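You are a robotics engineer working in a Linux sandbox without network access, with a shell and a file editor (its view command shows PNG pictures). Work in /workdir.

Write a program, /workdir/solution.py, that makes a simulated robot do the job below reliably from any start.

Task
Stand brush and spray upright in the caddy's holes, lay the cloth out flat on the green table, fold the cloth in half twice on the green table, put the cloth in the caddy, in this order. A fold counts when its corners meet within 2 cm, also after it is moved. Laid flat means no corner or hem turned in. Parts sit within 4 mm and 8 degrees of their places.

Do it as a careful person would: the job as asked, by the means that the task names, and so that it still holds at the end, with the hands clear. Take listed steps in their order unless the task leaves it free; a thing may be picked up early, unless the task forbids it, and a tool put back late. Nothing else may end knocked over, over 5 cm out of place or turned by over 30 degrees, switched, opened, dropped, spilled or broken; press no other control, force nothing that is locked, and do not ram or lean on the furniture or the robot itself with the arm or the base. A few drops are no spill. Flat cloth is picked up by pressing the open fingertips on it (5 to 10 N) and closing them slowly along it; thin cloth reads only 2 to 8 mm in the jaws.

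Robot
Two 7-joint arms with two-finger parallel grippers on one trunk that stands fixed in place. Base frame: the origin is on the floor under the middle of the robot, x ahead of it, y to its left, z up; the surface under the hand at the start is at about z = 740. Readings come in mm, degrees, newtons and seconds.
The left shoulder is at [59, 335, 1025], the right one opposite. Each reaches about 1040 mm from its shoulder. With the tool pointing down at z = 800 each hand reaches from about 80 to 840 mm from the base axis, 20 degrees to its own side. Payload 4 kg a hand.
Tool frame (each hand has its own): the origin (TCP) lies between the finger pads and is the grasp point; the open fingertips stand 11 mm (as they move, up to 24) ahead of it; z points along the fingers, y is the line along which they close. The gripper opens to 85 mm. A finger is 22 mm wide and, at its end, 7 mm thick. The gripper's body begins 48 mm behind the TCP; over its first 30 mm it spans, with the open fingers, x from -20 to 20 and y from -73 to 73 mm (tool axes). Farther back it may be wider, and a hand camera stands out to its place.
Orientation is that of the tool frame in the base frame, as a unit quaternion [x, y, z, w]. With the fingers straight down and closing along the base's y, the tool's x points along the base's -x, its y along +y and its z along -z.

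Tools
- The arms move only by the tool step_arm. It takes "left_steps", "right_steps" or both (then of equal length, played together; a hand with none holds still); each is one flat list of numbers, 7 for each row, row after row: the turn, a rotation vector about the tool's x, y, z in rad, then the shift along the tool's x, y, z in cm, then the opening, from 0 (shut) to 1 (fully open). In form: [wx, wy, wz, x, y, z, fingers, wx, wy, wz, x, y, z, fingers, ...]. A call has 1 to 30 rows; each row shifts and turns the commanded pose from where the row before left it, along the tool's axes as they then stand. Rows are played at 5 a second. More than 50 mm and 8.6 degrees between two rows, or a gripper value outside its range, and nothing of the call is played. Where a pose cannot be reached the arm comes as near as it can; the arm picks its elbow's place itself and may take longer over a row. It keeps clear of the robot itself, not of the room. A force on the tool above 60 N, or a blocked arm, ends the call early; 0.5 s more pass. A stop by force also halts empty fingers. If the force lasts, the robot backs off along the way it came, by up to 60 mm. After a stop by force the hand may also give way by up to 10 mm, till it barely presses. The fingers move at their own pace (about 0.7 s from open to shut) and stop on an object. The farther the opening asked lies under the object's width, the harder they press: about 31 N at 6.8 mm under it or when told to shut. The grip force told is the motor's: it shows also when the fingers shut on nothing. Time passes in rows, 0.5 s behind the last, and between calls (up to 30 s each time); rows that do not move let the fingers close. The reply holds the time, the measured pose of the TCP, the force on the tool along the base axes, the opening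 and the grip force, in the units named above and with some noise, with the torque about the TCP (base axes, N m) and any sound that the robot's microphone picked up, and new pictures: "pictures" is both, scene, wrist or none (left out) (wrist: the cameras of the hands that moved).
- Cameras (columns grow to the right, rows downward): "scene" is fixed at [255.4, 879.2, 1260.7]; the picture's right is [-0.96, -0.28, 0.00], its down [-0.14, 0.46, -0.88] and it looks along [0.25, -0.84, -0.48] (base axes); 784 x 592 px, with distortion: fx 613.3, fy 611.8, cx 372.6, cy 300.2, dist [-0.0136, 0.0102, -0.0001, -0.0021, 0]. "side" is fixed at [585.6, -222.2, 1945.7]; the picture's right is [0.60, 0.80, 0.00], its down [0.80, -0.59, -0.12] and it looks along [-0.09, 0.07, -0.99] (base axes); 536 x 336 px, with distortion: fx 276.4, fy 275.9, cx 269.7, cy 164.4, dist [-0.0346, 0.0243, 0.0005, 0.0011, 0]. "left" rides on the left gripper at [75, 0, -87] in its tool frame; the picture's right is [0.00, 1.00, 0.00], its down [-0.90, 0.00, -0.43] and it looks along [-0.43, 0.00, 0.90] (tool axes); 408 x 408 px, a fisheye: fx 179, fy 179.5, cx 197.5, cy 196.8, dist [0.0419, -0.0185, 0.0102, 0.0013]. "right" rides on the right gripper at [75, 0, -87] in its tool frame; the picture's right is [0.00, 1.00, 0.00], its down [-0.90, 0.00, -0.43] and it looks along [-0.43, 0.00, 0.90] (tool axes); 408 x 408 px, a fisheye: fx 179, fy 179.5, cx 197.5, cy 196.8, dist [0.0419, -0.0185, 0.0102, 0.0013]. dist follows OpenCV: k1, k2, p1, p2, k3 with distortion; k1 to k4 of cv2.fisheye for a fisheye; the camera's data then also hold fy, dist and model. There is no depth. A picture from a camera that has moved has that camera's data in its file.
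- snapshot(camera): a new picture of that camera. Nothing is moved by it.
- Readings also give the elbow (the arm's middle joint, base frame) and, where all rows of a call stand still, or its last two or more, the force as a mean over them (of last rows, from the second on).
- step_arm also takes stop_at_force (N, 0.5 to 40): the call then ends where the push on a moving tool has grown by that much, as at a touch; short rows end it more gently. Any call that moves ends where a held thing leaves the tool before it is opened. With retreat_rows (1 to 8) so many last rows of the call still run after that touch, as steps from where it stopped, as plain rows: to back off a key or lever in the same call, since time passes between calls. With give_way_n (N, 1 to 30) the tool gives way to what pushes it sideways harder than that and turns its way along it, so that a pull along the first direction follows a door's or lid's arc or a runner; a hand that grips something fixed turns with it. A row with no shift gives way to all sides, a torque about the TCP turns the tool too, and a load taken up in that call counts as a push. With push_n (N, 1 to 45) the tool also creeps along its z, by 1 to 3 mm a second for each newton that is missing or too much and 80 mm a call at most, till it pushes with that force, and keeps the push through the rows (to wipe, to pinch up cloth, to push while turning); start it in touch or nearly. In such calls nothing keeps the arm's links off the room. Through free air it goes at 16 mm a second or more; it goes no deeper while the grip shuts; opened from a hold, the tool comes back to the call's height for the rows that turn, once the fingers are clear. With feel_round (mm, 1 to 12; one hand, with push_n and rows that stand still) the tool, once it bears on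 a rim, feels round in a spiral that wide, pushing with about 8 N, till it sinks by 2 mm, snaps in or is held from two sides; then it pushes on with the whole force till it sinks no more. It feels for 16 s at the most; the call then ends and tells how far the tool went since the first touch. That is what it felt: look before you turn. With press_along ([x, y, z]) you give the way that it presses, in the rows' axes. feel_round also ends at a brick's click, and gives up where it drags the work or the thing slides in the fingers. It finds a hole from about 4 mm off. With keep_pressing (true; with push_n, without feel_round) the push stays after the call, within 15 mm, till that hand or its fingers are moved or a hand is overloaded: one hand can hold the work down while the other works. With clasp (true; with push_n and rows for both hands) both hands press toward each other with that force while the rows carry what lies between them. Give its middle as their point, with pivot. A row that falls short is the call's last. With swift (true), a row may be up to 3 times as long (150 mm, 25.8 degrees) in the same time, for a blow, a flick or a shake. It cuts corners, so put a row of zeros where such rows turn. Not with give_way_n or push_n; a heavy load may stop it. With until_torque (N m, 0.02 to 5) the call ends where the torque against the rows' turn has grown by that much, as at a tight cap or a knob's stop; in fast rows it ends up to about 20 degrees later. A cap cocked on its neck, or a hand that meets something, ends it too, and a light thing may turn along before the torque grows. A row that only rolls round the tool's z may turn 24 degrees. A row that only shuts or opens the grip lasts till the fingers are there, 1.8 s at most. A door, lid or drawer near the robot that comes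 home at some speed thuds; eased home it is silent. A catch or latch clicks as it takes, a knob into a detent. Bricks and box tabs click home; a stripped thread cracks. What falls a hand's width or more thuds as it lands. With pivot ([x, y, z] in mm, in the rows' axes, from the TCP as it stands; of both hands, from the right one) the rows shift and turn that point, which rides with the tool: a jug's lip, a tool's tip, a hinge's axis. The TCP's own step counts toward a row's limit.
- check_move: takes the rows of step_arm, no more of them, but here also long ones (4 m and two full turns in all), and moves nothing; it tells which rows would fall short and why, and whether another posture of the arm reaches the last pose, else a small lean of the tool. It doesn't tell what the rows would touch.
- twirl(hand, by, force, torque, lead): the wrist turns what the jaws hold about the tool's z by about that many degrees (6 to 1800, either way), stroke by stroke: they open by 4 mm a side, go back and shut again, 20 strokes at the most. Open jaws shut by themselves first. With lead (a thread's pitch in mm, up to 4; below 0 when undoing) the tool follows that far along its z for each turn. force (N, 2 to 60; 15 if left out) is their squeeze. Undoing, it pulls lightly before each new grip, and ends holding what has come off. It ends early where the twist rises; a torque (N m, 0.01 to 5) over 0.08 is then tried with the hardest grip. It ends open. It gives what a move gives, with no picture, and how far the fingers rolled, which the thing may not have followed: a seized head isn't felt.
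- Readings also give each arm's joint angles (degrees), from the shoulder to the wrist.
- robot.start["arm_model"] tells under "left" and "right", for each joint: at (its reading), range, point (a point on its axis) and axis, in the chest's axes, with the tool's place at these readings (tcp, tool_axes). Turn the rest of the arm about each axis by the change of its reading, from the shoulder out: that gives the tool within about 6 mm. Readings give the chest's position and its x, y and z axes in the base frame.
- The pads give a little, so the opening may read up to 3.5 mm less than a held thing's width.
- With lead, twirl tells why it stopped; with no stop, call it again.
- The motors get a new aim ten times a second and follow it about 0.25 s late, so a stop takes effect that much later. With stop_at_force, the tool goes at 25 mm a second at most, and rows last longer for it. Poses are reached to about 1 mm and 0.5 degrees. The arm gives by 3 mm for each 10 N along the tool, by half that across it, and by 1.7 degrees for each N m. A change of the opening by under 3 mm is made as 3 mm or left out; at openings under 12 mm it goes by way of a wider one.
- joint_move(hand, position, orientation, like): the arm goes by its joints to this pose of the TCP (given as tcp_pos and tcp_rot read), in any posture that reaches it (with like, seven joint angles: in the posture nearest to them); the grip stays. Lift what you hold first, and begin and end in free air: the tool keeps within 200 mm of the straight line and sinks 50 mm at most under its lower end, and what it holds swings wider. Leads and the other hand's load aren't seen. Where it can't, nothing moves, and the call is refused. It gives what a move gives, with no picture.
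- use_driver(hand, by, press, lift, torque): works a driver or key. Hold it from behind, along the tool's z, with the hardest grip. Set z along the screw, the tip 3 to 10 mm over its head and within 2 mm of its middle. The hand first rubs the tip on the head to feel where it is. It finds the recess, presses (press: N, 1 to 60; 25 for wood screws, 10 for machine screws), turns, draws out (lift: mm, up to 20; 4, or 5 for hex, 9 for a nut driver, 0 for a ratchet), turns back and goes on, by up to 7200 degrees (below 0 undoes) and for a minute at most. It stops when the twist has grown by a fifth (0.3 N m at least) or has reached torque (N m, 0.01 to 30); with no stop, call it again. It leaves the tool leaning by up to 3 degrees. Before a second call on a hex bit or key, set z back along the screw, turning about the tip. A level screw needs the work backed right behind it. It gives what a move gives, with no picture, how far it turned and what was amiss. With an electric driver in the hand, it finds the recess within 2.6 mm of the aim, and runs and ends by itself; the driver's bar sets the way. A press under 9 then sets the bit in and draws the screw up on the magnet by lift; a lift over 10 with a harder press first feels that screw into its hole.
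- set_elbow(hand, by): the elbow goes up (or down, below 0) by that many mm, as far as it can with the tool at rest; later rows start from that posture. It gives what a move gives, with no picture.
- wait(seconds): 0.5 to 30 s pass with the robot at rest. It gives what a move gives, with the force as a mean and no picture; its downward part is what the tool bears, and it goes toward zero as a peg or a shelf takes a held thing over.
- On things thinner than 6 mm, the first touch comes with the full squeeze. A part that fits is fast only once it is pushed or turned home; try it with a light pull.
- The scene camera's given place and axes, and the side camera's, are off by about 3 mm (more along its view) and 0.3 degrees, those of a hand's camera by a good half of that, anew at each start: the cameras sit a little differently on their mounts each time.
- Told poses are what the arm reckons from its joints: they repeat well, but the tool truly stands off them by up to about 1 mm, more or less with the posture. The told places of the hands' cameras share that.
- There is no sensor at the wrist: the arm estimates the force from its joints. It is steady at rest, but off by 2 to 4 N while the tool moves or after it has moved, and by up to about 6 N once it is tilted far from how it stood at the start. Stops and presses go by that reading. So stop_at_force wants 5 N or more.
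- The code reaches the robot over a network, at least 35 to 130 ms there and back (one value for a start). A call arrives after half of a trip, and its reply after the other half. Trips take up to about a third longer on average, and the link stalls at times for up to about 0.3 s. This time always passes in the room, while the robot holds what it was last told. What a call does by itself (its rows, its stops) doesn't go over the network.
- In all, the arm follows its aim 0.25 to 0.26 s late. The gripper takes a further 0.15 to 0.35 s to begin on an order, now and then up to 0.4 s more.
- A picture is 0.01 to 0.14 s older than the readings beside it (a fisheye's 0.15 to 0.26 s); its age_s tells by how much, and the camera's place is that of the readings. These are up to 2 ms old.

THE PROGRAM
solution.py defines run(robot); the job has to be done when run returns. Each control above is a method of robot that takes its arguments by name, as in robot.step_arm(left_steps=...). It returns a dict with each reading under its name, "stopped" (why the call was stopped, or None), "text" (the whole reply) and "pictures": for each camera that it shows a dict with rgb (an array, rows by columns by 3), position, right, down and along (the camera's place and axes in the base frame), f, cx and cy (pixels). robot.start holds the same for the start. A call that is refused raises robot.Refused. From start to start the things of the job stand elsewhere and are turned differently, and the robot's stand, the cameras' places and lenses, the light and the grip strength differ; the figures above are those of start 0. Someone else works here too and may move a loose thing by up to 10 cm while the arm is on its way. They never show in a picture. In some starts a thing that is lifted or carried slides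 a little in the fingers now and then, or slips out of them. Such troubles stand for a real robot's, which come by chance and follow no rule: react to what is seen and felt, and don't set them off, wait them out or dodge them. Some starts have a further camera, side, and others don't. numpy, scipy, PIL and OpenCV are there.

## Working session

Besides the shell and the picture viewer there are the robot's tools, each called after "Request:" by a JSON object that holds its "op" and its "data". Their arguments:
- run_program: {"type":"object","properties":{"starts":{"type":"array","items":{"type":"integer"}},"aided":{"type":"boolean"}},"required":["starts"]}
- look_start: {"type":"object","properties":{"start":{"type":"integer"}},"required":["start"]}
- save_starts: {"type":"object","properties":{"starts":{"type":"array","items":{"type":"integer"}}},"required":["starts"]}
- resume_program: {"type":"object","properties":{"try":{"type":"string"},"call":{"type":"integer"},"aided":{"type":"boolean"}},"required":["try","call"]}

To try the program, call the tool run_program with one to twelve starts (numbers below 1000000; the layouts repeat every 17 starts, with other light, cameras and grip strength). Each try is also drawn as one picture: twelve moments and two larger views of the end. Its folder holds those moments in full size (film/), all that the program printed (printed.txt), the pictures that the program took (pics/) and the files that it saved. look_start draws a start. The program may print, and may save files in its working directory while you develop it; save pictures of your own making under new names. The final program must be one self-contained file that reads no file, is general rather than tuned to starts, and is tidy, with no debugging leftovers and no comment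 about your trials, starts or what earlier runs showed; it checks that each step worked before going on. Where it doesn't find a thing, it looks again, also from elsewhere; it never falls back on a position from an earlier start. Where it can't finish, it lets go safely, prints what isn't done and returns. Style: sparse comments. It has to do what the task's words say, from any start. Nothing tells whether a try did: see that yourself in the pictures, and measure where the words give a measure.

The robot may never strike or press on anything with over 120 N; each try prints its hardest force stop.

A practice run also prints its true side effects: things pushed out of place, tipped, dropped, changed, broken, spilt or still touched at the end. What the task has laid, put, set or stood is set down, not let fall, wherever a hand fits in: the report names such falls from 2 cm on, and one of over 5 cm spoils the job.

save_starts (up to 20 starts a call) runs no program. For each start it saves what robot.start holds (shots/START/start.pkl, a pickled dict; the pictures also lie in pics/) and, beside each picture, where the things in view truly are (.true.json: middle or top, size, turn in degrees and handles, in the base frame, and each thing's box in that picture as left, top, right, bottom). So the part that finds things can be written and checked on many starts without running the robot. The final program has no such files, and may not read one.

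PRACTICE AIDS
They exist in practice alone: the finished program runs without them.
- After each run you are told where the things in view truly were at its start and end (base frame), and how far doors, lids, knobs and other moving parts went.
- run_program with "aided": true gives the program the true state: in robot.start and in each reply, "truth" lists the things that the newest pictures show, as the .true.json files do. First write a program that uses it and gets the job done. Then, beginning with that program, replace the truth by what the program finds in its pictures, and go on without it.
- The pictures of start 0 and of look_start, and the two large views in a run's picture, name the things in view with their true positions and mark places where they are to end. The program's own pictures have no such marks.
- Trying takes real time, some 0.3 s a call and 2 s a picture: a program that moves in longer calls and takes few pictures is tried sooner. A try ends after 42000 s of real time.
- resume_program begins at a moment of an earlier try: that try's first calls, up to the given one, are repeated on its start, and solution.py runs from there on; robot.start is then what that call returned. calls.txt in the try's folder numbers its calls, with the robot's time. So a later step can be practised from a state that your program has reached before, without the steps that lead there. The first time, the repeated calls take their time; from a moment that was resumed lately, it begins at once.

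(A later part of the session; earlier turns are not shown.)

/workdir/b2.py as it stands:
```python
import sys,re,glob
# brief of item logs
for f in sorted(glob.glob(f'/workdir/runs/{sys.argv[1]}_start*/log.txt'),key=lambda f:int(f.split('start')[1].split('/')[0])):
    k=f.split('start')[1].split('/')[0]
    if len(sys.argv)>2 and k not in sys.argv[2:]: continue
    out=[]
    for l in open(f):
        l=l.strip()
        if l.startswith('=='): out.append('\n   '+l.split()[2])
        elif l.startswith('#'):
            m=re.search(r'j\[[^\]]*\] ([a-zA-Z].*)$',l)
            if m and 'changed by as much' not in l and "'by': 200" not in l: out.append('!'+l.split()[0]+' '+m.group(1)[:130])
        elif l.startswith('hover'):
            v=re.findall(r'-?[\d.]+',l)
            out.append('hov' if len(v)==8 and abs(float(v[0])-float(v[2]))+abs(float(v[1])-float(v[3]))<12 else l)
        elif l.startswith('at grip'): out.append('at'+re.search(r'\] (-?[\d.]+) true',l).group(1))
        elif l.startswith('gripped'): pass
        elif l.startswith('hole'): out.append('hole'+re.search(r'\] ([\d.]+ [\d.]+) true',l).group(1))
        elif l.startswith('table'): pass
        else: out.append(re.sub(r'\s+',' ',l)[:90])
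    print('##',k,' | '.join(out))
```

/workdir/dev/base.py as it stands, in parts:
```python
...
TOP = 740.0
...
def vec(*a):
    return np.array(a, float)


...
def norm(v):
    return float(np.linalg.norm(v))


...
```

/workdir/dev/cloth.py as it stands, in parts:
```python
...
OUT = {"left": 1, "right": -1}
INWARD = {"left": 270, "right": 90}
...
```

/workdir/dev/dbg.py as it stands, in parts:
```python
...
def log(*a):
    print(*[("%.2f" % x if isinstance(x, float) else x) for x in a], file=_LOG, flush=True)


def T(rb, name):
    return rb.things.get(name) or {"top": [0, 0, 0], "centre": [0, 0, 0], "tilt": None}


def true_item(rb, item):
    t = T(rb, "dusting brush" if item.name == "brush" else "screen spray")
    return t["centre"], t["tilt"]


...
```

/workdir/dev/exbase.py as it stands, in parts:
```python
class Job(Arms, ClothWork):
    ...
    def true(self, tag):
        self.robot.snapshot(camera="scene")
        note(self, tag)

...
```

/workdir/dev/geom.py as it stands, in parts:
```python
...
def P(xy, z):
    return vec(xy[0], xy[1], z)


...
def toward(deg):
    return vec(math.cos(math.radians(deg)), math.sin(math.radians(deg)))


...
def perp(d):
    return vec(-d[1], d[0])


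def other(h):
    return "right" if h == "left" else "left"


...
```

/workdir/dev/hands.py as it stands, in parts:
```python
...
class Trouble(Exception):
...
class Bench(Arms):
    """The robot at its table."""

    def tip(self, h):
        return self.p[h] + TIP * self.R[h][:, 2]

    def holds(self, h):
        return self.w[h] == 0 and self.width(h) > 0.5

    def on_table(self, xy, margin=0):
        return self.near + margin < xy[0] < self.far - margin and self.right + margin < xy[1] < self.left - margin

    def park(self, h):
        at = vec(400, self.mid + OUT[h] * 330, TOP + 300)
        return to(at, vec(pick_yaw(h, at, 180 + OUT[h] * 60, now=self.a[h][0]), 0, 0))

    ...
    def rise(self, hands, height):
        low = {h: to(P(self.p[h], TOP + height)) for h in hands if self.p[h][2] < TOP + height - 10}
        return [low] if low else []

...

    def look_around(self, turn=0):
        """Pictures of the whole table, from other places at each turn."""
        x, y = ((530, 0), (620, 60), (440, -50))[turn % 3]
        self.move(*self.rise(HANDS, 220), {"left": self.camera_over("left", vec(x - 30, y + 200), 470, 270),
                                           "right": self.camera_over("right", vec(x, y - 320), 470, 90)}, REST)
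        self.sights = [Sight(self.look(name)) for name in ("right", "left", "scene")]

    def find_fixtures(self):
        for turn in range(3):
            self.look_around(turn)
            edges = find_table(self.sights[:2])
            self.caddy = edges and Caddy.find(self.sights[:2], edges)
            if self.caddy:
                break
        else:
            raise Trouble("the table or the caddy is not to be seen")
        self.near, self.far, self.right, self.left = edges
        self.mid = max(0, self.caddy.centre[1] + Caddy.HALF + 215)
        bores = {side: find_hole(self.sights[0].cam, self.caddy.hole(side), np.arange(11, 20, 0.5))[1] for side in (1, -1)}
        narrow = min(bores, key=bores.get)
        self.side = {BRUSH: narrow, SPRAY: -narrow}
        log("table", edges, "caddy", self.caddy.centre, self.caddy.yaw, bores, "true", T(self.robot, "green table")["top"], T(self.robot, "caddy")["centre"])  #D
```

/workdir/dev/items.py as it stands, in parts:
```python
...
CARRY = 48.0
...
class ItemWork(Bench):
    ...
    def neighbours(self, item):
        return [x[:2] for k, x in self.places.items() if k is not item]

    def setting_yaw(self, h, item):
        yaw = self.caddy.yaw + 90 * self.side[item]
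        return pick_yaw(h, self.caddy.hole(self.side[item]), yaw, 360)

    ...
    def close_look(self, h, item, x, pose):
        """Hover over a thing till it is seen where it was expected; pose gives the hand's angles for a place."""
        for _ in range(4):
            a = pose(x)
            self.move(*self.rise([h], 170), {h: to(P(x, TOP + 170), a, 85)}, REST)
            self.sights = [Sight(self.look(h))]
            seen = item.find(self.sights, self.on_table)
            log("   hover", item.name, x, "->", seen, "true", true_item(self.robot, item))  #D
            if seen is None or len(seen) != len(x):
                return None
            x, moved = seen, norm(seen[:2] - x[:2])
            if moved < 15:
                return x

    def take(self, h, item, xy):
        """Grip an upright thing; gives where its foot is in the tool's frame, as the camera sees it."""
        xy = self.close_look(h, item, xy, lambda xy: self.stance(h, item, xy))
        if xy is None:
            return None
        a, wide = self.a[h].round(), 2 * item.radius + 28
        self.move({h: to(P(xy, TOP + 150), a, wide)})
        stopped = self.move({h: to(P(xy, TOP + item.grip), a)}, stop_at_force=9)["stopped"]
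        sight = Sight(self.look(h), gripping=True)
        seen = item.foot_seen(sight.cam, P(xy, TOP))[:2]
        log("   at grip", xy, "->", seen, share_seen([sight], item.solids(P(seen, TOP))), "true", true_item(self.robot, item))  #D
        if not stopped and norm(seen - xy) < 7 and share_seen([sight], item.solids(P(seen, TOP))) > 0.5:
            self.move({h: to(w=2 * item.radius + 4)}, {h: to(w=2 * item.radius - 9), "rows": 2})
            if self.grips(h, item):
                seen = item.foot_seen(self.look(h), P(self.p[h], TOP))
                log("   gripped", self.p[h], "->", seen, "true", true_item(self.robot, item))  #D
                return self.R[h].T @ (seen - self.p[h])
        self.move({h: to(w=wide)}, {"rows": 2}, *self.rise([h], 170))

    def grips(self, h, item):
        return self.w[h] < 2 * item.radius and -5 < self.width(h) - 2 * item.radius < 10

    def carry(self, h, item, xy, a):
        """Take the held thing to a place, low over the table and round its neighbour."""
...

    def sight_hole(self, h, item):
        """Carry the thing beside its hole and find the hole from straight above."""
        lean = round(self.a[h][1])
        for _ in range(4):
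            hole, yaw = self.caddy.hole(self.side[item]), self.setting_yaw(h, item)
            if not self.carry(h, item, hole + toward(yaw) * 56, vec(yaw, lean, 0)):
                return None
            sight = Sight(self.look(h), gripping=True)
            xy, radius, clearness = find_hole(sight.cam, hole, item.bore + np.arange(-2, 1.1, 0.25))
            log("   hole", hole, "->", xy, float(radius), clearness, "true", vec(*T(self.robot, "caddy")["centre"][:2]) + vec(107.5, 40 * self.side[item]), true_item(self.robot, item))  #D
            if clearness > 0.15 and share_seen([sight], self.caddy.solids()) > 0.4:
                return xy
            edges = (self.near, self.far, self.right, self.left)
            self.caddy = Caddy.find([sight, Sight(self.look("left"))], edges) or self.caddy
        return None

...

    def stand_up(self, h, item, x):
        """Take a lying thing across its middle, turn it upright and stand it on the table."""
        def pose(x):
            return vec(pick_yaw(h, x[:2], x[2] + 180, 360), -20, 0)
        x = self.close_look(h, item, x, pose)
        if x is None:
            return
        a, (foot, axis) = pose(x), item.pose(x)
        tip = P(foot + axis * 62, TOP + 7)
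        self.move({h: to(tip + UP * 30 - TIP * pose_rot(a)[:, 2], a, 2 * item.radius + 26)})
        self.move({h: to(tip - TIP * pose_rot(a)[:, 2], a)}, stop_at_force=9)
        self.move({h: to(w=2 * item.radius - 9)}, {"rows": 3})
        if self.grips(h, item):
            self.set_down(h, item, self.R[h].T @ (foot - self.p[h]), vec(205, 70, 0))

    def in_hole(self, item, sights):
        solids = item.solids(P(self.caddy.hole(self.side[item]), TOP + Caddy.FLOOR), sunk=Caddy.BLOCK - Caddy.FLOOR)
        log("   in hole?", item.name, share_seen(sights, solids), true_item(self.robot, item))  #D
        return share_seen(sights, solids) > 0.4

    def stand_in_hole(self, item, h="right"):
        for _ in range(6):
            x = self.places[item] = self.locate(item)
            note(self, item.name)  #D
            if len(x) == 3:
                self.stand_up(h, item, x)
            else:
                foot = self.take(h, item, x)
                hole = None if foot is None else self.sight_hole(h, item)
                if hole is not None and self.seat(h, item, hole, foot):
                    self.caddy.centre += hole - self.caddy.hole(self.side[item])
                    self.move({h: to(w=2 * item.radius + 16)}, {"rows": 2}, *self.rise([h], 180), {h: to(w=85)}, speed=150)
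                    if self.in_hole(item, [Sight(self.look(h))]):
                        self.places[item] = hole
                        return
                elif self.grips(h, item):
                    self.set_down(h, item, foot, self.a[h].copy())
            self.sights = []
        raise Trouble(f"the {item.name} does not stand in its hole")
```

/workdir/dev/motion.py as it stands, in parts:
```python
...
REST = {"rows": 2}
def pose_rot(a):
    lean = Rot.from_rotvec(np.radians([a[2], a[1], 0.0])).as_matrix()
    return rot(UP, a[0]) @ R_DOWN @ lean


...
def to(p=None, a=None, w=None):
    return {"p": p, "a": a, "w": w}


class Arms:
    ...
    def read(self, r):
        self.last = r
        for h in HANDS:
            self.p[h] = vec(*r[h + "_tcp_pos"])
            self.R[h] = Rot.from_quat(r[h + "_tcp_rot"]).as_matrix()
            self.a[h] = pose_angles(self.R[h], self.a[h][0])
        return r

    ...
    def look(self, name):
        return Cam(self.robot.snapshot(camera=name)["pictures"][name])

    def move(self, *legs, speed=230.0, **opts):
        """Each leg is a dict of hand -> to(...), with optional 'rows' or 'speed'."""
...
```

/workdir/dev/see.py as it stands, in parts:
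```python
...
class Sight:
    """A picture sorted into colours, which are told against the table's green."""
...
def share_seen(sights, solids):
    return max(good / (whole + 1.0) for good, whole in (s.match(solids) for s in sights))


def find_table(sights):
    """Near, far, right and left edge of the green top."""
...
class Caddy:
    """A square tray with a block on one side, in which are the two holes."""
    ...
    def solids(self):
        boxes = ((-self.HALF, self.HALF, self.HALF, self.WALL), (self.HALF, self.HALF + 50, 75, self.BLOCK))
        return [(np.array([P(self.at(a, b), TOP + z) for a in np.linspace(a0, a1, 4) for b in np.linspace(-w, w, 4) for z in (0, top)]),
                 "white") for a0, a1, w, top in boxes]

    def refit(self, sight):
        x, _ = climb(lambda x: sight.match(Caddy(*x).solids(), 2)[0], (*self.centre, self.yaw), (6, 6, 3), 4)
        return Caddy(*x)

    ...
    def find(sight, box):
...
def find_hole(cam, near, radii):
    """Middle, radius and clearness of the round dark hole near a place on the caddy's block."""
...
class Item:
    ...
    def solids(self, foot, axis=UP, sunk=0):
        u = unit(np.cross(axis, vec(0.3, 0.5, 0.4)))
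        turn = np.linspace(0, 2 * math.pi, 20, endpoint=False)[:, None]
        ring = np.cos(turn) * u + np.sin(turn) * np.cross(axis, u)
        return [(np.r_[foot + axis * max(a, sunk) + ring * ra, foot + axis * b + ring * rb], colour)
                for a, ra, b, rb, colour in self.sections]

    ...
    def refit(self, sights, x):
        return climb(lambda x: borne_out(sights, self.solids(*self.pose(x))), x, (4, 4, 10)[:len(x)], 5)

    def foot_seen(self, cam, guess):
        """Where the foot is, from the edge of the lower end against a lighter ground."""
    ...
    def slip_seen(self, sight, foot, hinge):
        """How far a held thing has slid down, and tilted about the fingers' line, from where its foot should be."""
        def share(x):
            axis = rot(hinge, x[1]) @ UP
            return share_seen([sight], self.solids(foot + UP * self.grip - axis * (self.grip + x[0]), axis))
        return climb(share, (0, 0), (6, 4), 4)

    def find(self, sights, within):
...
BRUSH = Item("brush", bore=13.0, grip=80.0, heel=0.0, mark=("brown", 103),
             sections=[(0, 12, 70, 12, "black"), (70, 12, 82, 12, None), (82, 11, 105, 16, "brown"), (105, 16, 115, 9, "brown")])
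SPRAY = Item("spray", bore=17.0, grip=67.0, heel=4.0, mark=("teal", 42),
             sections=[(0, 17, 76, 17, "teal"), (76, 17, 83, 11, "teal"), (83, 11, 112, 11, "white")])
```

View /tmp/a.png

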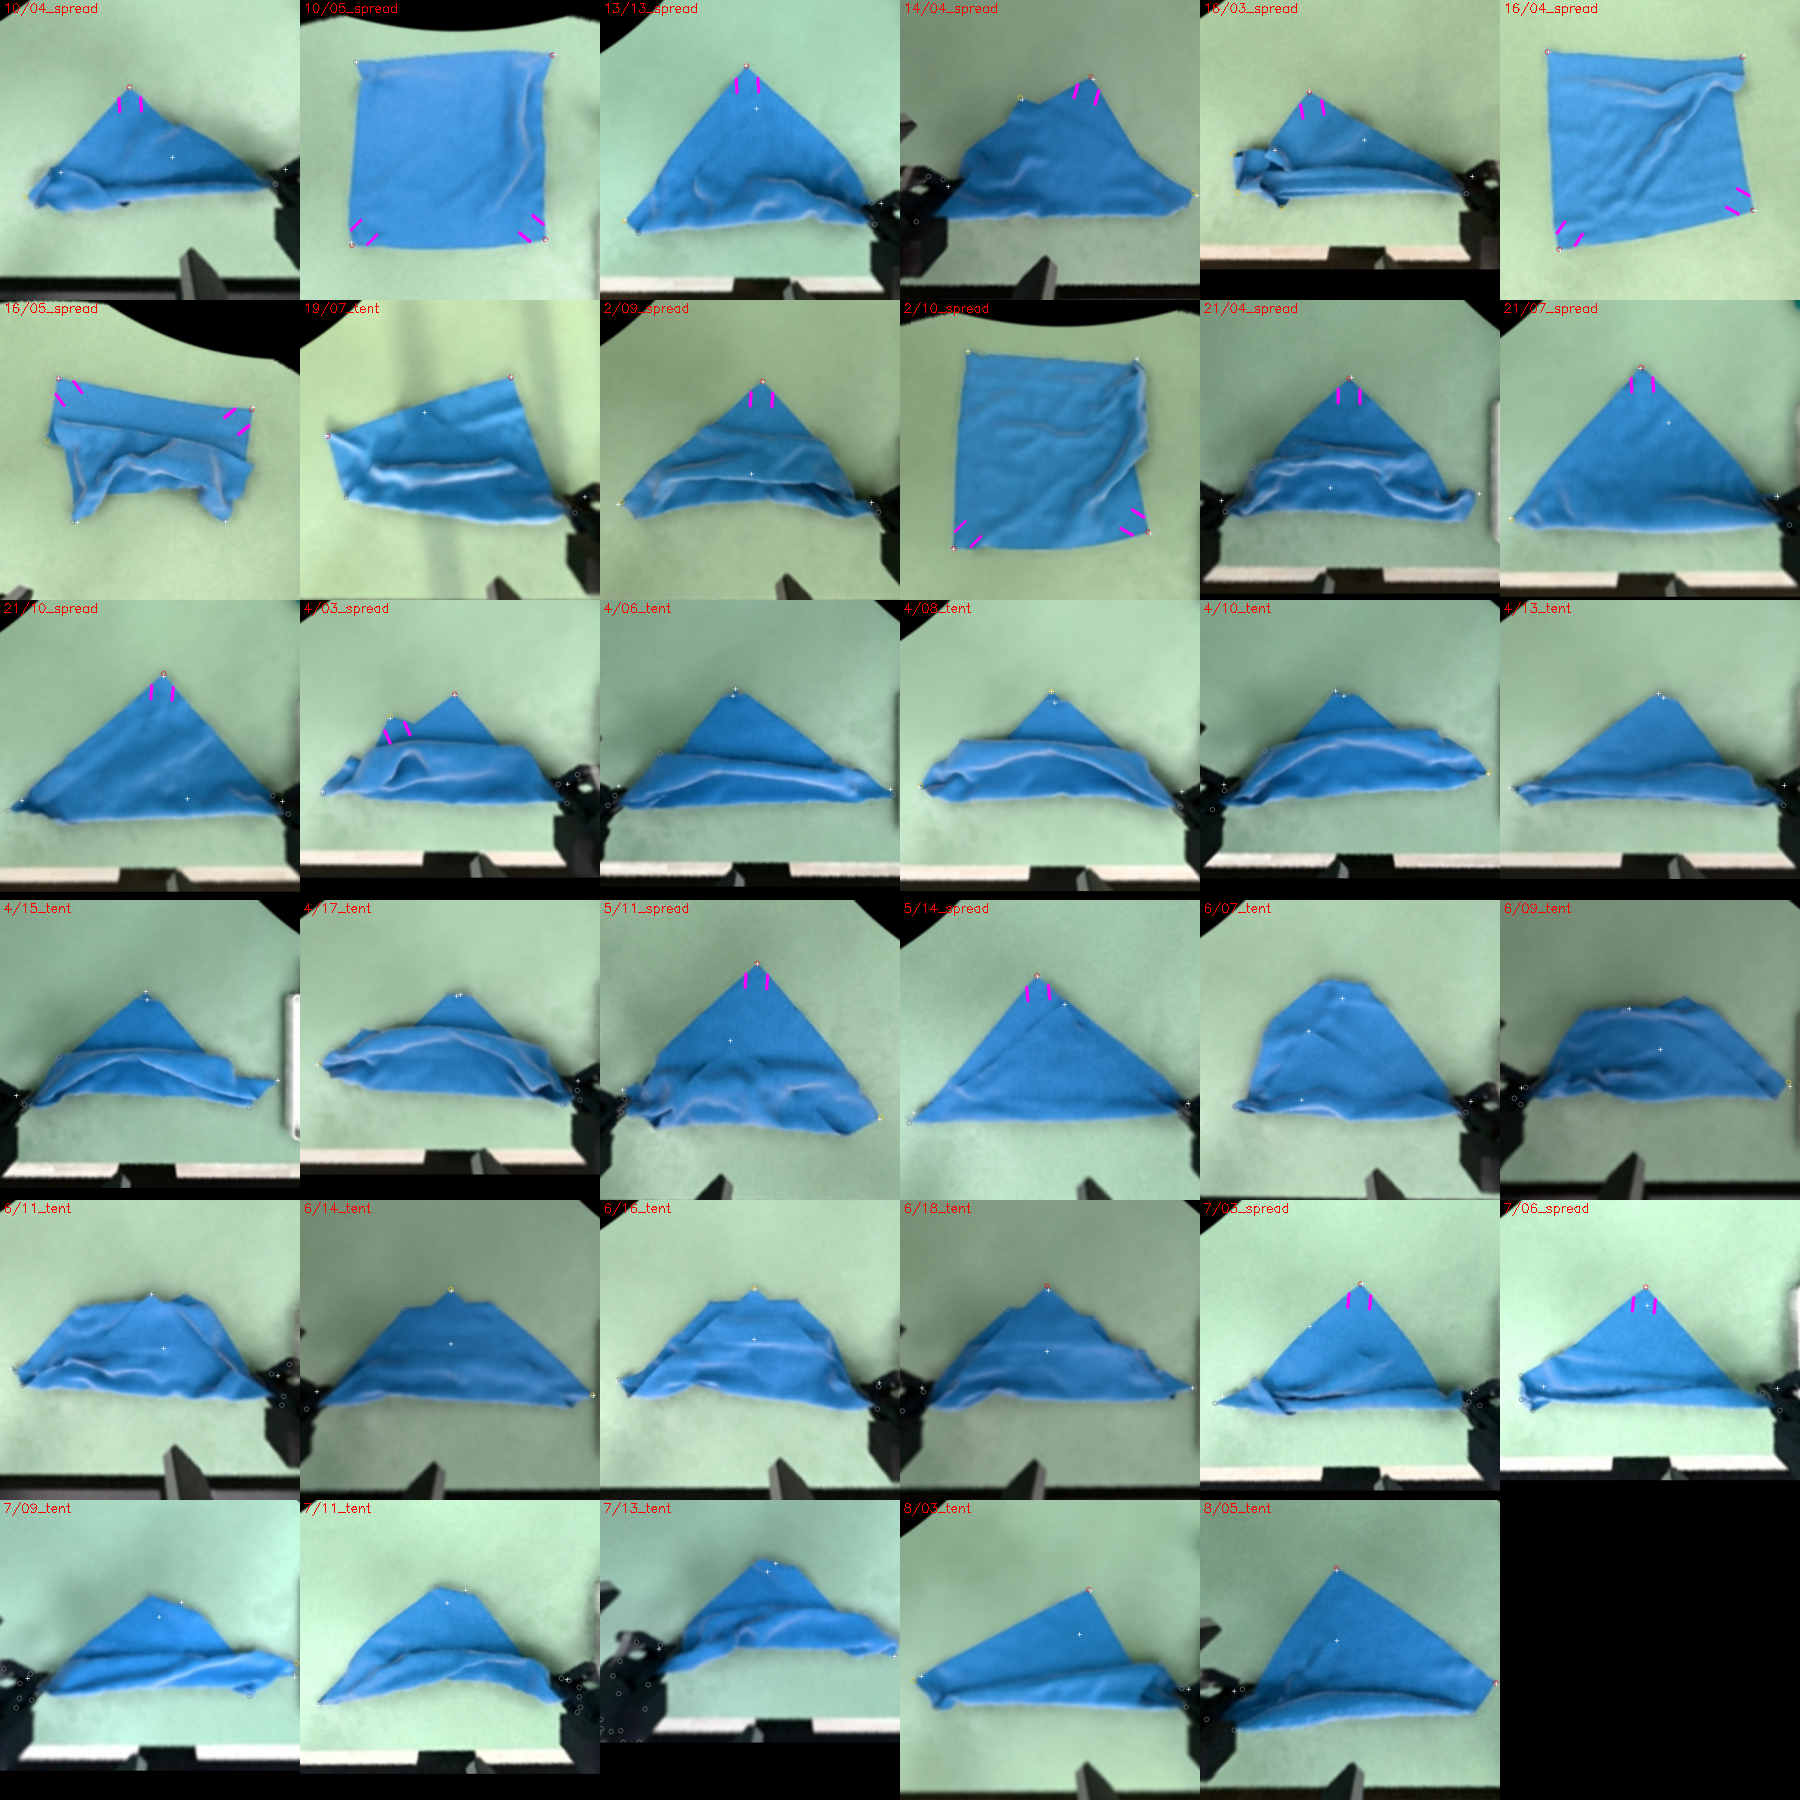

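```bash
cd /workdir && grep -h "in air" runs/014_*/log.txt | cut -c1-140; python3 b2.py 014 | cut -c1-260 | head -50
```

```text
   in air [0.8 0.4 0. ] ([477.0, -233.0, 845.0], 0) [ 476.8 -236.   787.4]
   in air [-0.4 -6.2  0. ] ([479.0, -430.0, 843.0], 0) [ 480.3 -428.5  787.6]
   in air [0.4 0.2 0. ] ([478.0, -232.0, 845.0], 0) [ 477.8 -231.4  787.7]
   in air [ 0.5 -3.   0. ] ([477.0, -425.0, 844.0], 0) [ 476.9 -424.8  787.7]
   in air [0.8 0.2 0. ] ([493.0, -236.0, 846.0], 1) [ 493.  -235.   788.7]
   in air [ 0.5 -2.4  0. ] ([480.0, -426.0, 843.0], 0) [ 479.9 -425.5  787.2]
   in air [0.9 0.1 0. ] ([526.0, -284.0, 845.0], 1) [ 525.4 -283.8  787.8]
   in air [ 1.4 -2.6  0. ] ([527.0, -478.0, 844.0], 0) [ 528.  -477.2  787.6]
   in air [ 1.1 -0.4  0. ] ([479.0, -286.0, 845.0], 0) [ 478.9 -285.7  787.5]
   in air [ 0.6 -2.6  0. ] ([480.0, -480.0, 844.0], 0) [ 477.3 -478.3  788.3]
   in air [1.8 0.5 0. ] ([474.0, -236.0, 845.0], 1) [ 473.6 -234.9  786.7]
   in air [ 1.1 -2.4  0. ] ([482.0, -426.0, 845.0], 1) [ 480.9 -426.3  788.9]
   in air [0.5 0.8 0. ] ([530.0, -234.0, 846.0], 1) [ 530.3 -235.2  788.3]
   in air [ 0.6 -2.9  0. ] ([530.0, -428.0, 845.0], 0) [ 529.9 -425.5  788.8]
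   in air [-7.8 -8.6  0. ] ([544.0, -232.0, 797.0], 24) [ 524.8 -235.   787.2]
   in air [0.8 1.2 0. ] ([526.0, -234.0, 845.0], 1) [ 524.4 -234.3  787.5]
   in air [ 0.5 -2.8  0. ] ([515.0, -457.0, 843.0], 0) [ 515.4 -456.2  787. ]
   in air [0.9 0.2 0. ] ([478.0, -337.0, 846.0], 0) [ 477.7 -337.6  788.4]
   in air [ 0.5 -0.9  0. ] ([479.0, -527.0, 843.0], 0) [ 479.6 -526.7  786.7]
   in air [ 0.6 -0.6  0. ] ([480.0, -235.0, 846.0], 1) [ 480.4 -233.8  789. ]
   in air [ 0.2 -3.5  0. ] ([480.0, -427.0, 843.0], 0) [ 479.4 -424.9  786.9]
   in air [0.4 0.2 0. ] ([528.0, -235.0, 846.0], 1) [ 528.  -234.2  788.2]
   in air [-3.4  8.2  0. ] ([529.0, -424.0, 845.0], 0) [ 527.5 -424.1  789.2]
   in air [0.5 0.1 0. ] ([479.0, -235.0, 846.0], 1) [ 478.3 -234.7  788.3]
   in air [ 0.4 -2.6  0. ] ([480.0, -426.0, 843.0], 1) [ 478.  -427.8  787.5]
## 0 
   brush | hov | at0.71 | hole12.75 0.54 | in air [0.8 0.4 0. ] ([477.0, -233.0, 845.0], 0) [ 476.8 -236. 787.4] | seat height -0.40 at [-0.6 0.7] | in hole? brush 0.55 ([477.0, -290.0, 801.0], 0) | 
   spray | hov | at0.55 | hole16.50 0.37 | in air [-0.4 -6.2 0. ] ([479.0, -430.0, 843.0], 0) [ 480.3 -428.5 787.6] | seat height -0.20 at [0.4 0. ] | in hole? spray 0.79 ([476.0, -371.0, 800.0], 0) | in hole? brush 0.48 ([477.0, -290.0, 801.0], 0) | in hole? 
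## 2 
   brush | hov | at0.88 | hole13.00 0.61 | in air [1.8 0.5 0. ] ([474.0, -236.0, 845.0], 1) [ 473.6 -234.9 786.7] | seat height 0.10 at [-0. -0.1] | in hole? brush 0.58 ([479.0, -291.0, 801.0], 0) | 
   spray | hov | at0.74 | hole17.50 0.47 | in air [ 1.1 -2.4 0. ] ([482.0, -426.0, 845.0], 1) [ 480.9 -426.3 788.9] | seat height 0.20 at [0.7 0.5] | in hole? spray 0.86 ([478.0, -370.0, 800.0], 0) | in hole? brush 0.66 ([479.0, -291.0, 801.0], 0) | in hole? s
## 3 
   brush | hov | at0.72 | hole12.75 0.56 | in air [0.5 0.8 0. ] ([530.0, -234.0, 846.0], 1) [ 530.3 -235.2 788.3] | seat height -0.00 at [ 0.6 -0. ] | in hole? brush 0.58 ([528.0, -289.0, 801.0], 0) | 
   spray | hover spray [ 687.6 -400. ] -> [ 684.8 -390. ] true ([685.0, -392.0, 796.0], 0) | at0.71 | hole16.75 0.47 | in air [ 0.6 -2.9 0. ] ([530.0, -428.0, 845.0], 0) [ 529.9 -425.5 788.8] | seat height 0.01 at [-0.1 0.3] | in hole? spray 0.83 ([528.0, -371
## 4 
   brush | hov | at0.84 | hole13.25 0.71 | in air [-7.8 -8.6 0. ] ([544.0, -232.0, 797.0], 24) [ 524.8 -235. 787.2] | seat height 39.69 at [ 1.4 -2. ] | seat height 36.49 at [ 0.2 -0.2] | seat height 35.29 at [-0.8 -1.2] | seat height -2.81 at [0.1 1.9] | in h
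   brush | hover brush [ 540.3 -247.6  243.1] -> [ 547.5 -235.5  252.5] true ([542.0, -250.0, 773.0], 68) | 
   brush | hover brush [618.  -73.5 208.8] -> [615.5 -73.1 208.8] true ([614.0, -75.0, 755.0], 88) | !#63 right hand out of reach, approached as far as the arm can: row 1 (row 1: the arm would meet the other arm; short by 1.0 mm and 5.0 | !#64 right hand out o
   brush | hover brush [ 641.4 -133.5  296.2] -> [ 638.9 -131.8  296.2] true ([640.0, -134.0, 755.0], 88) | 
   brush | hov | at0.84 | hole11.50 0.33 | in air [0.8 1.2 0. ] ([526.0, -234.0, 845.0], 1) [ 524.4 -234.3 787.5] | seat height 29.79 at [ 0.2 -0.3] | seat height 29.79 at [ 1. -0.5] | seat height 29.99 at [-1.1 -1.5] | seat height -3.31 at [0.4 0.7] | in hole
   spray | hov | at0.73 | hole15.75 0.05 | hole17.25 0.53 | in air [ 0.5 -2.8 0. ] ([515.0, -457.0, 843.0], 0) [ 515.4 -456.2 787. ] | seat height -0.10 at [0.2 0.1] | in hole? spray 0.87 ([520.0, -403.0, 800.0], 0) | in hole? brush -0.21 ([522.0, -273.0, 797.
## 5 
   brush | hov | at0.72 | hole13.00 0.60 | in air [0.9 0.2 0. ] ([478.0, -337.0, 846.0], 0) [ 477.7 -337.6 788.4] | seat height -0.10 at [-0.4 -0. ] | in hole? brush 0.55 ([478.0, -390.0, 801.0], 0) | 
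   spray | hov | at0.71 | hole17.25 0.50 | in air [ 0.5 -0.9 0. ] ([479.0, -527.0, 843.0], 0) [ 479.6 -526.7 786.7] | seat height -0.10 at [-0.5 -0.4] | in hole? spray 0.82 ([478.0, -470.0, 800.0], 0) | in hole? brush 0.37 ([478.0, -390.0, 801.0], 0) | in hole
## 6 
   brush | hov | at0.81 | hole12.75 0.48 | in air [ 0.6 -0.6 0. ] ([480.0, -235.0, 846.0], 1) [ 480.4 -233.8 789. ] | seat height 0.21 at [ 0.1 -0.4] | in hole? brush 0.47 ([478.0, -291.0, 801.0], 0) | 
   spray | hov | at0.75 | hole17.00 0.47 | in air [ 0.2 -3.5 0. ] ([480.0, -427.0, 843.0], 0) [ 479.4 -424.9 786.9] | seat height 0.10 at [-0.5 -0.1] | in hole? spray 0.79 ([477.0, -372.0, 800.0], 0) | in hole? brush 0.51 ([478.0, -291.0, 801.0], 0) | in hole?
## 7 
   brush | hov | at0.76 | hole12.75 0.40 | in air [0.4 0.2 0. ] ([528.0, -235.0, 846.0], 1) [ 528. -234.2 788.2] | seat height 0.10 at [0.3 0.4] | in hole? brush 0.45 ([527.0, -290.0, 801.0], 0) | 
   spray | hov | at0.78 | hole17.00 0.35 | in air [-3.4 8.2 0. ] ([529.0, -424.0, 845.0], 0) [ 527.5 -424.1 789.2] | seat height 0.21 at [-0.2 0.4] | in hole? spray 0.83 ([527.0, -370.0, 800.0], 0) | in hole? brush 0.39 ([527.0, -290.0, 801.0], 0) | in hole? s
## 9 
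   brush | hov | at0.77 | hole12.50 0.45 | in air [0.5 0.1 0. ] ([479.0, -235.0, 846.0], 1) [ 478.3 -234.7 788.3] | seat height -0.10 at [ 0.3 -0.6] | in hole? brush 0.45 ([478.0, -290.0, 801.0], 0) | 
   spray | hov | at0.75 | hole16.75 0.45 | in air [ 0.4 -2.6 0. ] ([480.0, -426.0, 843.0], 1) [ 478. -427.8 787.5] | seat height 0.12 at [ 0.1 -0.3] | in hole? spray 0.79 ([478.0, -371.0, 800.0], 0) | in hole? brush 0.61 ([478.0, -290.0, 801.0], 0) | in hole? 
## 10 
   brush | hov | at0.65 | hole12.50 0.68 | in air [0.4 0.2 0. ] ([478.0, -232.0, 845.0], 0) [ 477.8 -231.4 787.7] | seat height 0.00 at [0.2 0.1] | in hole? brush 0.49 ([478.0, -289.0, 801.0], 0) | 
   spray | hov | at0.62 | hole16.75 0.52 | in air [ 0.5 -3. 0. ] ([477.0, -425.0, 844.0], 0) [ 476.9 -424.8 787.7] | seat height -0.10 at [0.4 0.3] | in hole? spray 0.79 ([478.0, -370.0, 800.0], 0) | in hole? brush 0.49 ([478.0, -289.0, 801.0], 0) | in hole? s
## 12 
   brush | hov | at0.75 | hole12.75 0.46 | in air [0.8 0.2 0. ] ([493.0, -236.0, 846.0], 1) [ 493. -235. 788.7] | seat height 0.00 at [-0. 0.2] | in hole? brush 0.43 ([478.0, -289.0, 801.0], 0) | 
   spray | hov | at0.67 | hole17.00 0.45 | in air [ 0.5 -2.4 0. ] ([480.0, -426.0, 843.0], 0) [ 479.9 -425.5 787.2] | seat height -0.00 at [-0.4 0.2] | in hole? spray 0.80 ([478.0, -370.0, 800.0], 0) | in hole? brush 0.72 ([478.0, -289.0, 801.0], 0) | in hole?
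## 13 
   brush | hov | at0.86 | hole11.50 0.14 | hole13.25 0.52 | in air [0.9 0.1 0. ] ([526.0, -284.0, 845.0], 1) [ 525.4 -283.8 787.8] | seat height 0.00 at [0.5 0.3] | in hole? brush 0.61 ([529.0, -340.0, 801.0], 0) | 
   spray | hov | at0.75 | hole16.00 0.40 | in air [ 1.4 -2.6 0. ] ([527.0, -478.0, 844.0], 0) [ 528. -477.2 787.6] | seat height -0.20 at [ 0.1 -0.1] | in hole? spray 0.87 ([528.0, -418.0, 800.0], 0) | in hole? brush 0.48 ([528.0, -339.0, 801.0], 0) | in hole?
## 14 
   brush | hov | at0.81 | hole11.50 0.74 | in air [ 1.1 -0.4 0. ] ([479.0, -286.0, 845.0], 0) [ 478.9 -285.7 787.5] | seat height 0.41 at [0.1 0.2] | in hole? brush 0.52 ([478.0, -342.0, 801.0], 0) | 
   spray | hover spray [ 639.5 -495.1] -> [ 626.4 -482.5] true ([629.0, -483.0, 796.0], 0) | hov | at0.78 | hole17.00 0.57 | in air [ 0.6 -2.6 0. ] ([480.0, -480.0, 844.0], 0) [ 477.3 -478.3 788.3] | seat height 0.21 at [-0.1 -0.1] | in hole? spray 0.87 ([478.
```

```bash
cd /workdir && cp -r dev /tmp/dev_bak_$(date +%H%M) && cp dev/cloth.py dev/old/cloth_007.py && python3 - <<'E'
import re
p='dev/hands.py'; s=open(p).read()
old=s[s.index("    def find_fixtures(self):"):]
new='''    def find_caddy(self, sights):
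        """Finds the caddy anew; gives the picture that shows it."""
        for sight in sights:
            caddy = self.caddy and self.caddy.refit(sight)
            if not caddy or share_seen([sight], caddy.solids()) < 0.8:
                caddy = Caddy.find(sight, (self.near, self.far, self.right, self.left))
            if caddy:
                self.caddy, self.mid = caddy, max(0, caddy.centre[1] + Caddy.HALF + 215)
                return sight

    def find_fixtures(self):
        for turn in range(3):
            self.look_around(turn)
            edges = find_table(self.sights[:2])
            if edges:
                self.near, self.far, self.right, self.left = edges
                sight = self.find_caddy(self.sights[:2])
                if sight:
                    break
        else:
            raise Trouble("the table or the caddy is not to be seen")
        bores = {side: find_hole(sight.cam, self.caddy.hole(side), np.arange(11, 20, 0.5))[1] for side in (1, -1)}
        narrow = min(bores, key=bores.get)
        self.side = {BRUSH: narrow, SPRAY: -narrow}
        log("table", edges, "caddy", self.caddy.centre, self.caddy.yaw, bores, "true", T(self.robot, "green table")["top"], T(self.robot, "caddy")["centre"])  #D
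'''
s=s.replace(old,new)
s=s.replace('''    """The robot at its table."""
''','''    """The robot at its table."""
    caddy = None
''')
s=s.replace('''    def look_around(self''','''    def untangle(self, h):
        """Bring an empty arm whose wrist has flipped or whose elbow has sunk back to its plain posture."""
        joints = self.last[h + "_joint angles"]
        if joints[5] < 0 or abs(joints[2]) > 50:
            self.move(*self.rise([h], 110), {h: self.park(h)})
            try:
                reply = self.robot.joint_move(hand=h, position=self.p[h].tolist(), like=[5 * OUT[h], 10, 0, 100, 0, 70, -90],
                                              orientation=Rot.from_matrix(pose_rot((INWARD[h], 0, 0))).as_quat().tolist())
            except self.robot.Refused:
                return
            self.a[h] = vec(INWARD[h], 0, 0)
            self.read(reply)

    def look_around(self''')
open(p,'w').write(s)

p='dev/items.py'; s=open(p).read()
old=s[s.index("                seen = item.foot_seen(self.look(h), P(self.p[h], TOP))"):s.index("        self.move({h: to(w=wide)}, {\"rows\": 2}, *self.rise([h], 170))")]
new='''                sight = Sight(self.look(h), gripping=True)
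                seen = item.foot_seen(sight.cam, P(self.p[h], TOP))
                log("   gripped", self.p[h], "->", seen, "true", true_item(self.robot, item))  #D
                self.seating = item.slip_seen(sight, seen, self.R[h][:, 1])[0]
                return self.R[h].T @ (seen - self.p[h])
'''
s=s.replace(old,new)
old=s[s.index("    def sight_hole("):s.index("    def stand_up(")]
new='''    def has_slipped(self, h, item, foot, sight):
        seating, share = item.slip_seen(sight, self.p[h] + self.R[h] @ foot, self.R[h][:, 1])
        log("   slip", seating - self.seating, share, true_item(self.robot, item))  #D
        return share < 0.45 or (np.abs(seating - self.seating) > (11, 9)).any()

    def sight_hole(self, h, item, foot):
        """Carry the thing beside its hole and find the hole from straight above."""
        lean, side = round(self.a[h][1]), self.side[item]
        for _ in range(4):
            hole, yaw = self.caddy.hole(side), self.setting_yaw(h, item)
            if not self.carry(h, item, hole + toward(yaw) * 56, vec(yaw, lean, 0)):
                return None
            sight = Sight(self.look(h), gripping=True)
            if self.has_slipped(h, item, foot, sight):
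                return None
            if not self.find_caddy([sight]):
                self.find_caddy([Sight(self.look(name)) for name in (other(h), "scene")])
            elif norm(self.caddy.hole(side) - hole) < 12:
                xy, _, clearness = find_hole(sight.cam, self.caddy.hole(side), item.bore + np.arange(-0.75, 0.8, 0.25))
                log("   hole", hole, "->", xy, float(_), clearness, "true", vec(*T(self.robot, "caddy")["centre"][:2]) + vec(107.5, 40 * self.side[item]), true_item(self.robot, item))  #D
                if clearness > 0.2:
                    return xy
        return None

    def seat(self, h, item, hole, foot):
        """Lower the thing into the hole; where it lands on the rim, lift it and try beside."""
        floor, d = TOP + Caddy.FLOOR, toward(self.a[h][0])

        def shift(xy, z):
            return {h: to(P(xy, z) - self.R[h] @ foot)}

        def now():
            return self.p[h] + self.R[h] @ foot
        self.move(shift(hole, TOP + CARRY), REST, speed=120)
        beside = sorted(((1.5 * i, 1.7 * (j + i % 2 / 2)) for i in range(-3, 4) for j in range(-2, 2)),
                        key=lambda p: math.hypot(p[0], 1.3 * p[1]))
        aim = hole
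        for ahead, left in beside[1:16]:
            self.move(shift(aim, floor - 3), stop_at_force=6)
            log("   seat height", now()[2] - floor, "at", now()[:2] - hole)  #D
            if now()[2] < floor + 22 or not self.grips(h, item):
                break
            self.move(shift(hole + d * ahead + perp(d) * left, now()[2] + 4))
            aim = now()
        return now()[2] < floor + 22 and self.grips(h, item)

    def set_down(self, h, item, foot, a):
        """Stand the held thing on a free part of the table and let it go."""
        def shift(z):
            return {h: to(P(spot, TOP + z) - pose_rot(a) @ foot, a)}
        spots = [vec(x, self.mid + y) for x in (640, 690) for y in (-60, -130, 10)]
        spot = max(spots, key=lambda p: min([norm(p - n) for n in self.neighbours(item)] + [150]))
        self.move(*self.rise([h], 240), {other(h): to(vec(300, OUT[other(h)] * 420, TOP + 360))})
        self.move(shift(160), shift(55), speed=150)
        if self.grips(h, item):
            self.move(shift(-8), stop_at_force=6)
        clear = self.p[h] - self.R[h][:, 2] * 60
        self.move({h: to(w=85)}, {"rows": 3}, {h: to(clear)}, {h: to(P(clear, TOP + 230))}, speed=150)

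'''
s=s.replace(old,new)
s=s.replace('''        log("   in hole?", item.name, share_seen(sights, solids), true_item(self.robot, item))  #D
        return share_seen(sights, solids) > 0.4''','''        log("   in hole?", item.name, share_seen(sights, solids), true_item(self.robot, item))  #D
        return share_seen(sights, solids) > 0.28''')
s=s.replace('''self.sight_hole(h, item)
''','''self.sight_hole(h, item, foot)
''')
s=s.replace('''                    self.caddy.centre += hole - self.caddy.hole(self.side[item])
''','')
s=s.replace('''                    if self.in_hole(item, [Sight(self.look(h))]):''','''                    sights = [Sight(self.look(h))]
                    self.find_caddy(sights)
                    if self.in_hole(item, sights):''')
s=s.replace('''{h: to(w=85)}, speed=150)
                    sights''','''{h: to(w=85)}, REST, speed=150)
                    sights''')
open(p,'w').write(s)
E
python3 -c "
import json,glob
for s in (0,5,9):
    for f in glob.glob(f'/workdir/shots/{s}/pics/*scene*.true.json'):
        for t in json.load(open(f))['things']:
            if t['name']=='cloth': print(t)
"; grep -h "== 06 flat" -A1 runs/007_start16/log.txt; grep -h "flat?" runs/007_start16/log.txt; cat runs/007_start16/printed.txt | tail -5; for r in 009 010; do grep -A1 "^==" runs/${r}_start16/log.txt | cut -c1-250; done
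```

```text
{'name': 'cloth', 'centre': [433.0, 192.0, 757.0], 'corners': [[383.0, 301.0, 750.0], [383.0, 120.0, 763.0], [493.0, 80.0, 741.0], [436.0, 285.0, 768.0]], 'top_z': 796.0, 'own_corners': [[493.0, 80.0, 741.0], [447.0, 157.0, 741.0], [358.0, 249.0, 741.0], [337.0, 211.0, 741.0]], 'lies_open': 0.23, 'box': [346, 333, 454, 431]}
{'name': 'cloth', 'centre': [345.0, 129.0, 759.0], 'corners': [[232.0, 123.0, 741.0], [413.0, 55.0, 748.0], [454.0, 98.0, 741.0], [289.0, 216.0, 748.0]], 'top_z': 807.0, 'own_corners': [[454.0, 98.0, 741.0], [362.0, 95.0, 741.0], [263.0, 104.0, 741.0], [406.0, 128.0, 770.0]], 'lies_open': 0.21, 'box': [131, 291, 248, 333]}
{'name': 'cloth', 'centre': [441.0, 186.0, 758.0], 'corners': [[365.0, 278.0, 741.0], [492.0, 69.0, 743.0], [492.0, 69.0, 743.0], [405.0, 283.0, 752.0]], 'top_z': 802.0, 'own_corners': [[492.0, 69.0, 743.0], [455.0, 155.0, 741.0], [356.0, 226.0, 745.0], [345.0, 202.0, 741.0]], 'lies_open': 0.22, 'box': [169, 306, 266, 347]}
== 06 flat call=46 t=106.6 real=1155 true [[704, -148, 750], [395, -148, 741], [390, 166, 748], [700, 158, 752]] top 752.0 open 0.95
     area 1.034 whole True [[ 394.  -144.2] a87 r[309, 309] b1.6 w0.98] [[ 699.2 -146. ] a74 r[49, 69] b0.7 w0.34] [[700.7 160.3] a80 r[309, 41] b0.5 w0.46] [[390.3 169.8] a83 r[309, 309] b1.1 w0.88]
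   flat? area 0.200 stray 33.5 [202.2  68.9 180.5  85.6]
   flat? area 0.915 stray 20.0 [310.  241.  304.8 309.5]
   flat? area 0.525 stray 52.6 [239.1 178.8 306.4 225.1]
   flat? area 1.034 stray 7.9 [314.1 305.2 306.3 310.6]
== 01 folded1 call=7 t=137.5 real=236 true [[465, -147, 743], [489, -148, 746], [486, 166, 750], [476, 168, 743]] top 756.0 open 0.51
     area 0.553 whole True [[ 466.5 -144.8] a91 r[53, 309] b1.9 w0.92] [[ 630.  -148.8] a89 r[309, 165] b1.3 w1.00] [[633.5 170.2] a84 r[157, 309] b2.9 w0.83] [[480.9 170.8] a90 r[309, 157] b2.0 w0.98]
--
== 02 p20 call=12 t=145.6 real=322 true [[454, -124, 743], [477, -126, 745], [483, 146, 754], [468, 143, 741]] top 775.0 open 0.47
  #13 t=147.7  | l [496.7, 121.9, 812.1] F[1.9, 1.2, -0.6] w40.3 g0.0 j[18, 40, -11, 97, 10, 43, -32]
--
== 03 lean12 call=18 t=158.5 real=441 true [[427, -97, 742], [450, -104, 744], [465, 155, 753], [455, 167, 743]] top 780.0 open 0.48
  #19 t=160.8  | l [485.3, 55.0, 812.9] F[0.9, 0.1, -0.2] w40.0 g0.0 j[35, 37, -2, 104, 16, 30, -47]
--
== 04 w70 call=24 t=173.6 real=626 true [[432, -66, 741], [443, -57, 767], [457, 146, 753], [447, 159, 742]] top 789.0 open 0.41
  #25 t=175.8  | l [479.0, -17.5, 812.4] F[1.4, 0.9, -0.7] w69.8 g0.1 j[34, 46, -9, 83, 8, 51, -42]
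--
== 05 p40 call=30 t=187.8 real=795 true [[426, -100, 751], [455, -94, 768], [460, 147, 753], [450, 161, 742]] top 768.0 open 0.43
  #31 t=189.9  | l [487.8, -97.5, 811.1] F[-0.5, -1.1, -1.1] w40.3 g0.1 j[42, 53, -7, 68, 7, 60, -46]
--
== 06 spine call=36 t=201.8 real=910 true [[439, -112, 744], [468, -120, 754], [477, 151, 752], [469, 165, 742]] top 777.0 open 0.45
  #37 t=203.7  | l [612.8, 14.3, 810.6] F[0.4, 2.0, -1.8] w40.7 g0.0 j[27, 57, -7, 58, 6, 65, -31]
--
== 07 end call=39 t=205.7 real=935 true [[438, -115, 744], [466, -123, 753], [474, 154, 752], [465, 169, 742]] top 758.0 open 0.47
     area 0.505 whole True [[ 438.5 -110.4] a89 r[21, 169] b1.7 w0.23] [[ 595.7 -128.7] a89 r[141, 109] b2.7 w0.95] [[620. 158.] a87 r[157, 289] b2.2 w0.95] [[467.5 170.2] a96 r[201, 157] b0.2 w0.84]
== 01 fold1hang call=8 t=136.2 real=115 true [[675, -99, 763], [362, -104, 764], [356, -70, 768], [669, -84, 766]] top 922.0 open 0.11
  #9 t=140.4  | l [661.3, 85.5, 769.9] F[-0.5, 2.2, 0.2] w2.5 g32.8 j[18, 62, -9, 56, 9, 62, -26] | r [379.2, 93.4, 772.2] F[0.9, -0.5, 4.0] w2.5 g28.4 j[41, 50, -20, 88, 22, 46, -70]
--
== 02 fold1 call=12 t=145.9 real=172 true [[676, -60, 752], [362, -53, 744], [355, -43, 741], [671, -55, 741]] top 755.0 open 0.5
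     area 0.548 whole True [[676.7 -60.6] a82 r[161, 309] b1.2 w0.82] [[678.5  94.9] a87 r[309, 161] b1.0 w0.98] [[363.6 106.3] a90 r[149, 309] b1.6 w0.98]
--
== 03 fold2hang call=19 t=170.9 real=445 true [[607, -83, 766], [567, -80, 769], [582, -42, 741], [584, -32, 741]] top 923.0 open 0.08
  #20 t=174.6  | l [400.9, 67.9, 771.0] F[0.8, 0.7, 0.7] w2.9 g36.4 j[30, 38, -1, 116, -20, 22, -102] | r [399.4, -67.3, 770.4] F[0.7, 0.2, 1.0] w2.5 g22.7 j[27, 38, -6, 116, -12, 21, -111]
--
== 04 fold2 call=23 t=179.9 real=501 true [[543, -83, 751], [521, -84, 741], [565, -43, 742], [574, -32, 741]] top 765.0 open 0.28
     area 0.302 whole True [[395.3 -76.8] a99 r[157, 37] b0.8 w0.37] [[542.2 -80.2] a94 r[37, 153] b0.5 w0.51] [[545.5  93. ] a92 r[161, 129] b0.6 w0.96] [[392.2  79.8] a96 r[117, 157] b1.7 w0.82]
== 05 end call=24 t=179.9 real=503 true [[543, -83, 751], [521, -84, 741], [565, -43, 742], [574, -32, 741]] top 765.0 open 0.28
```

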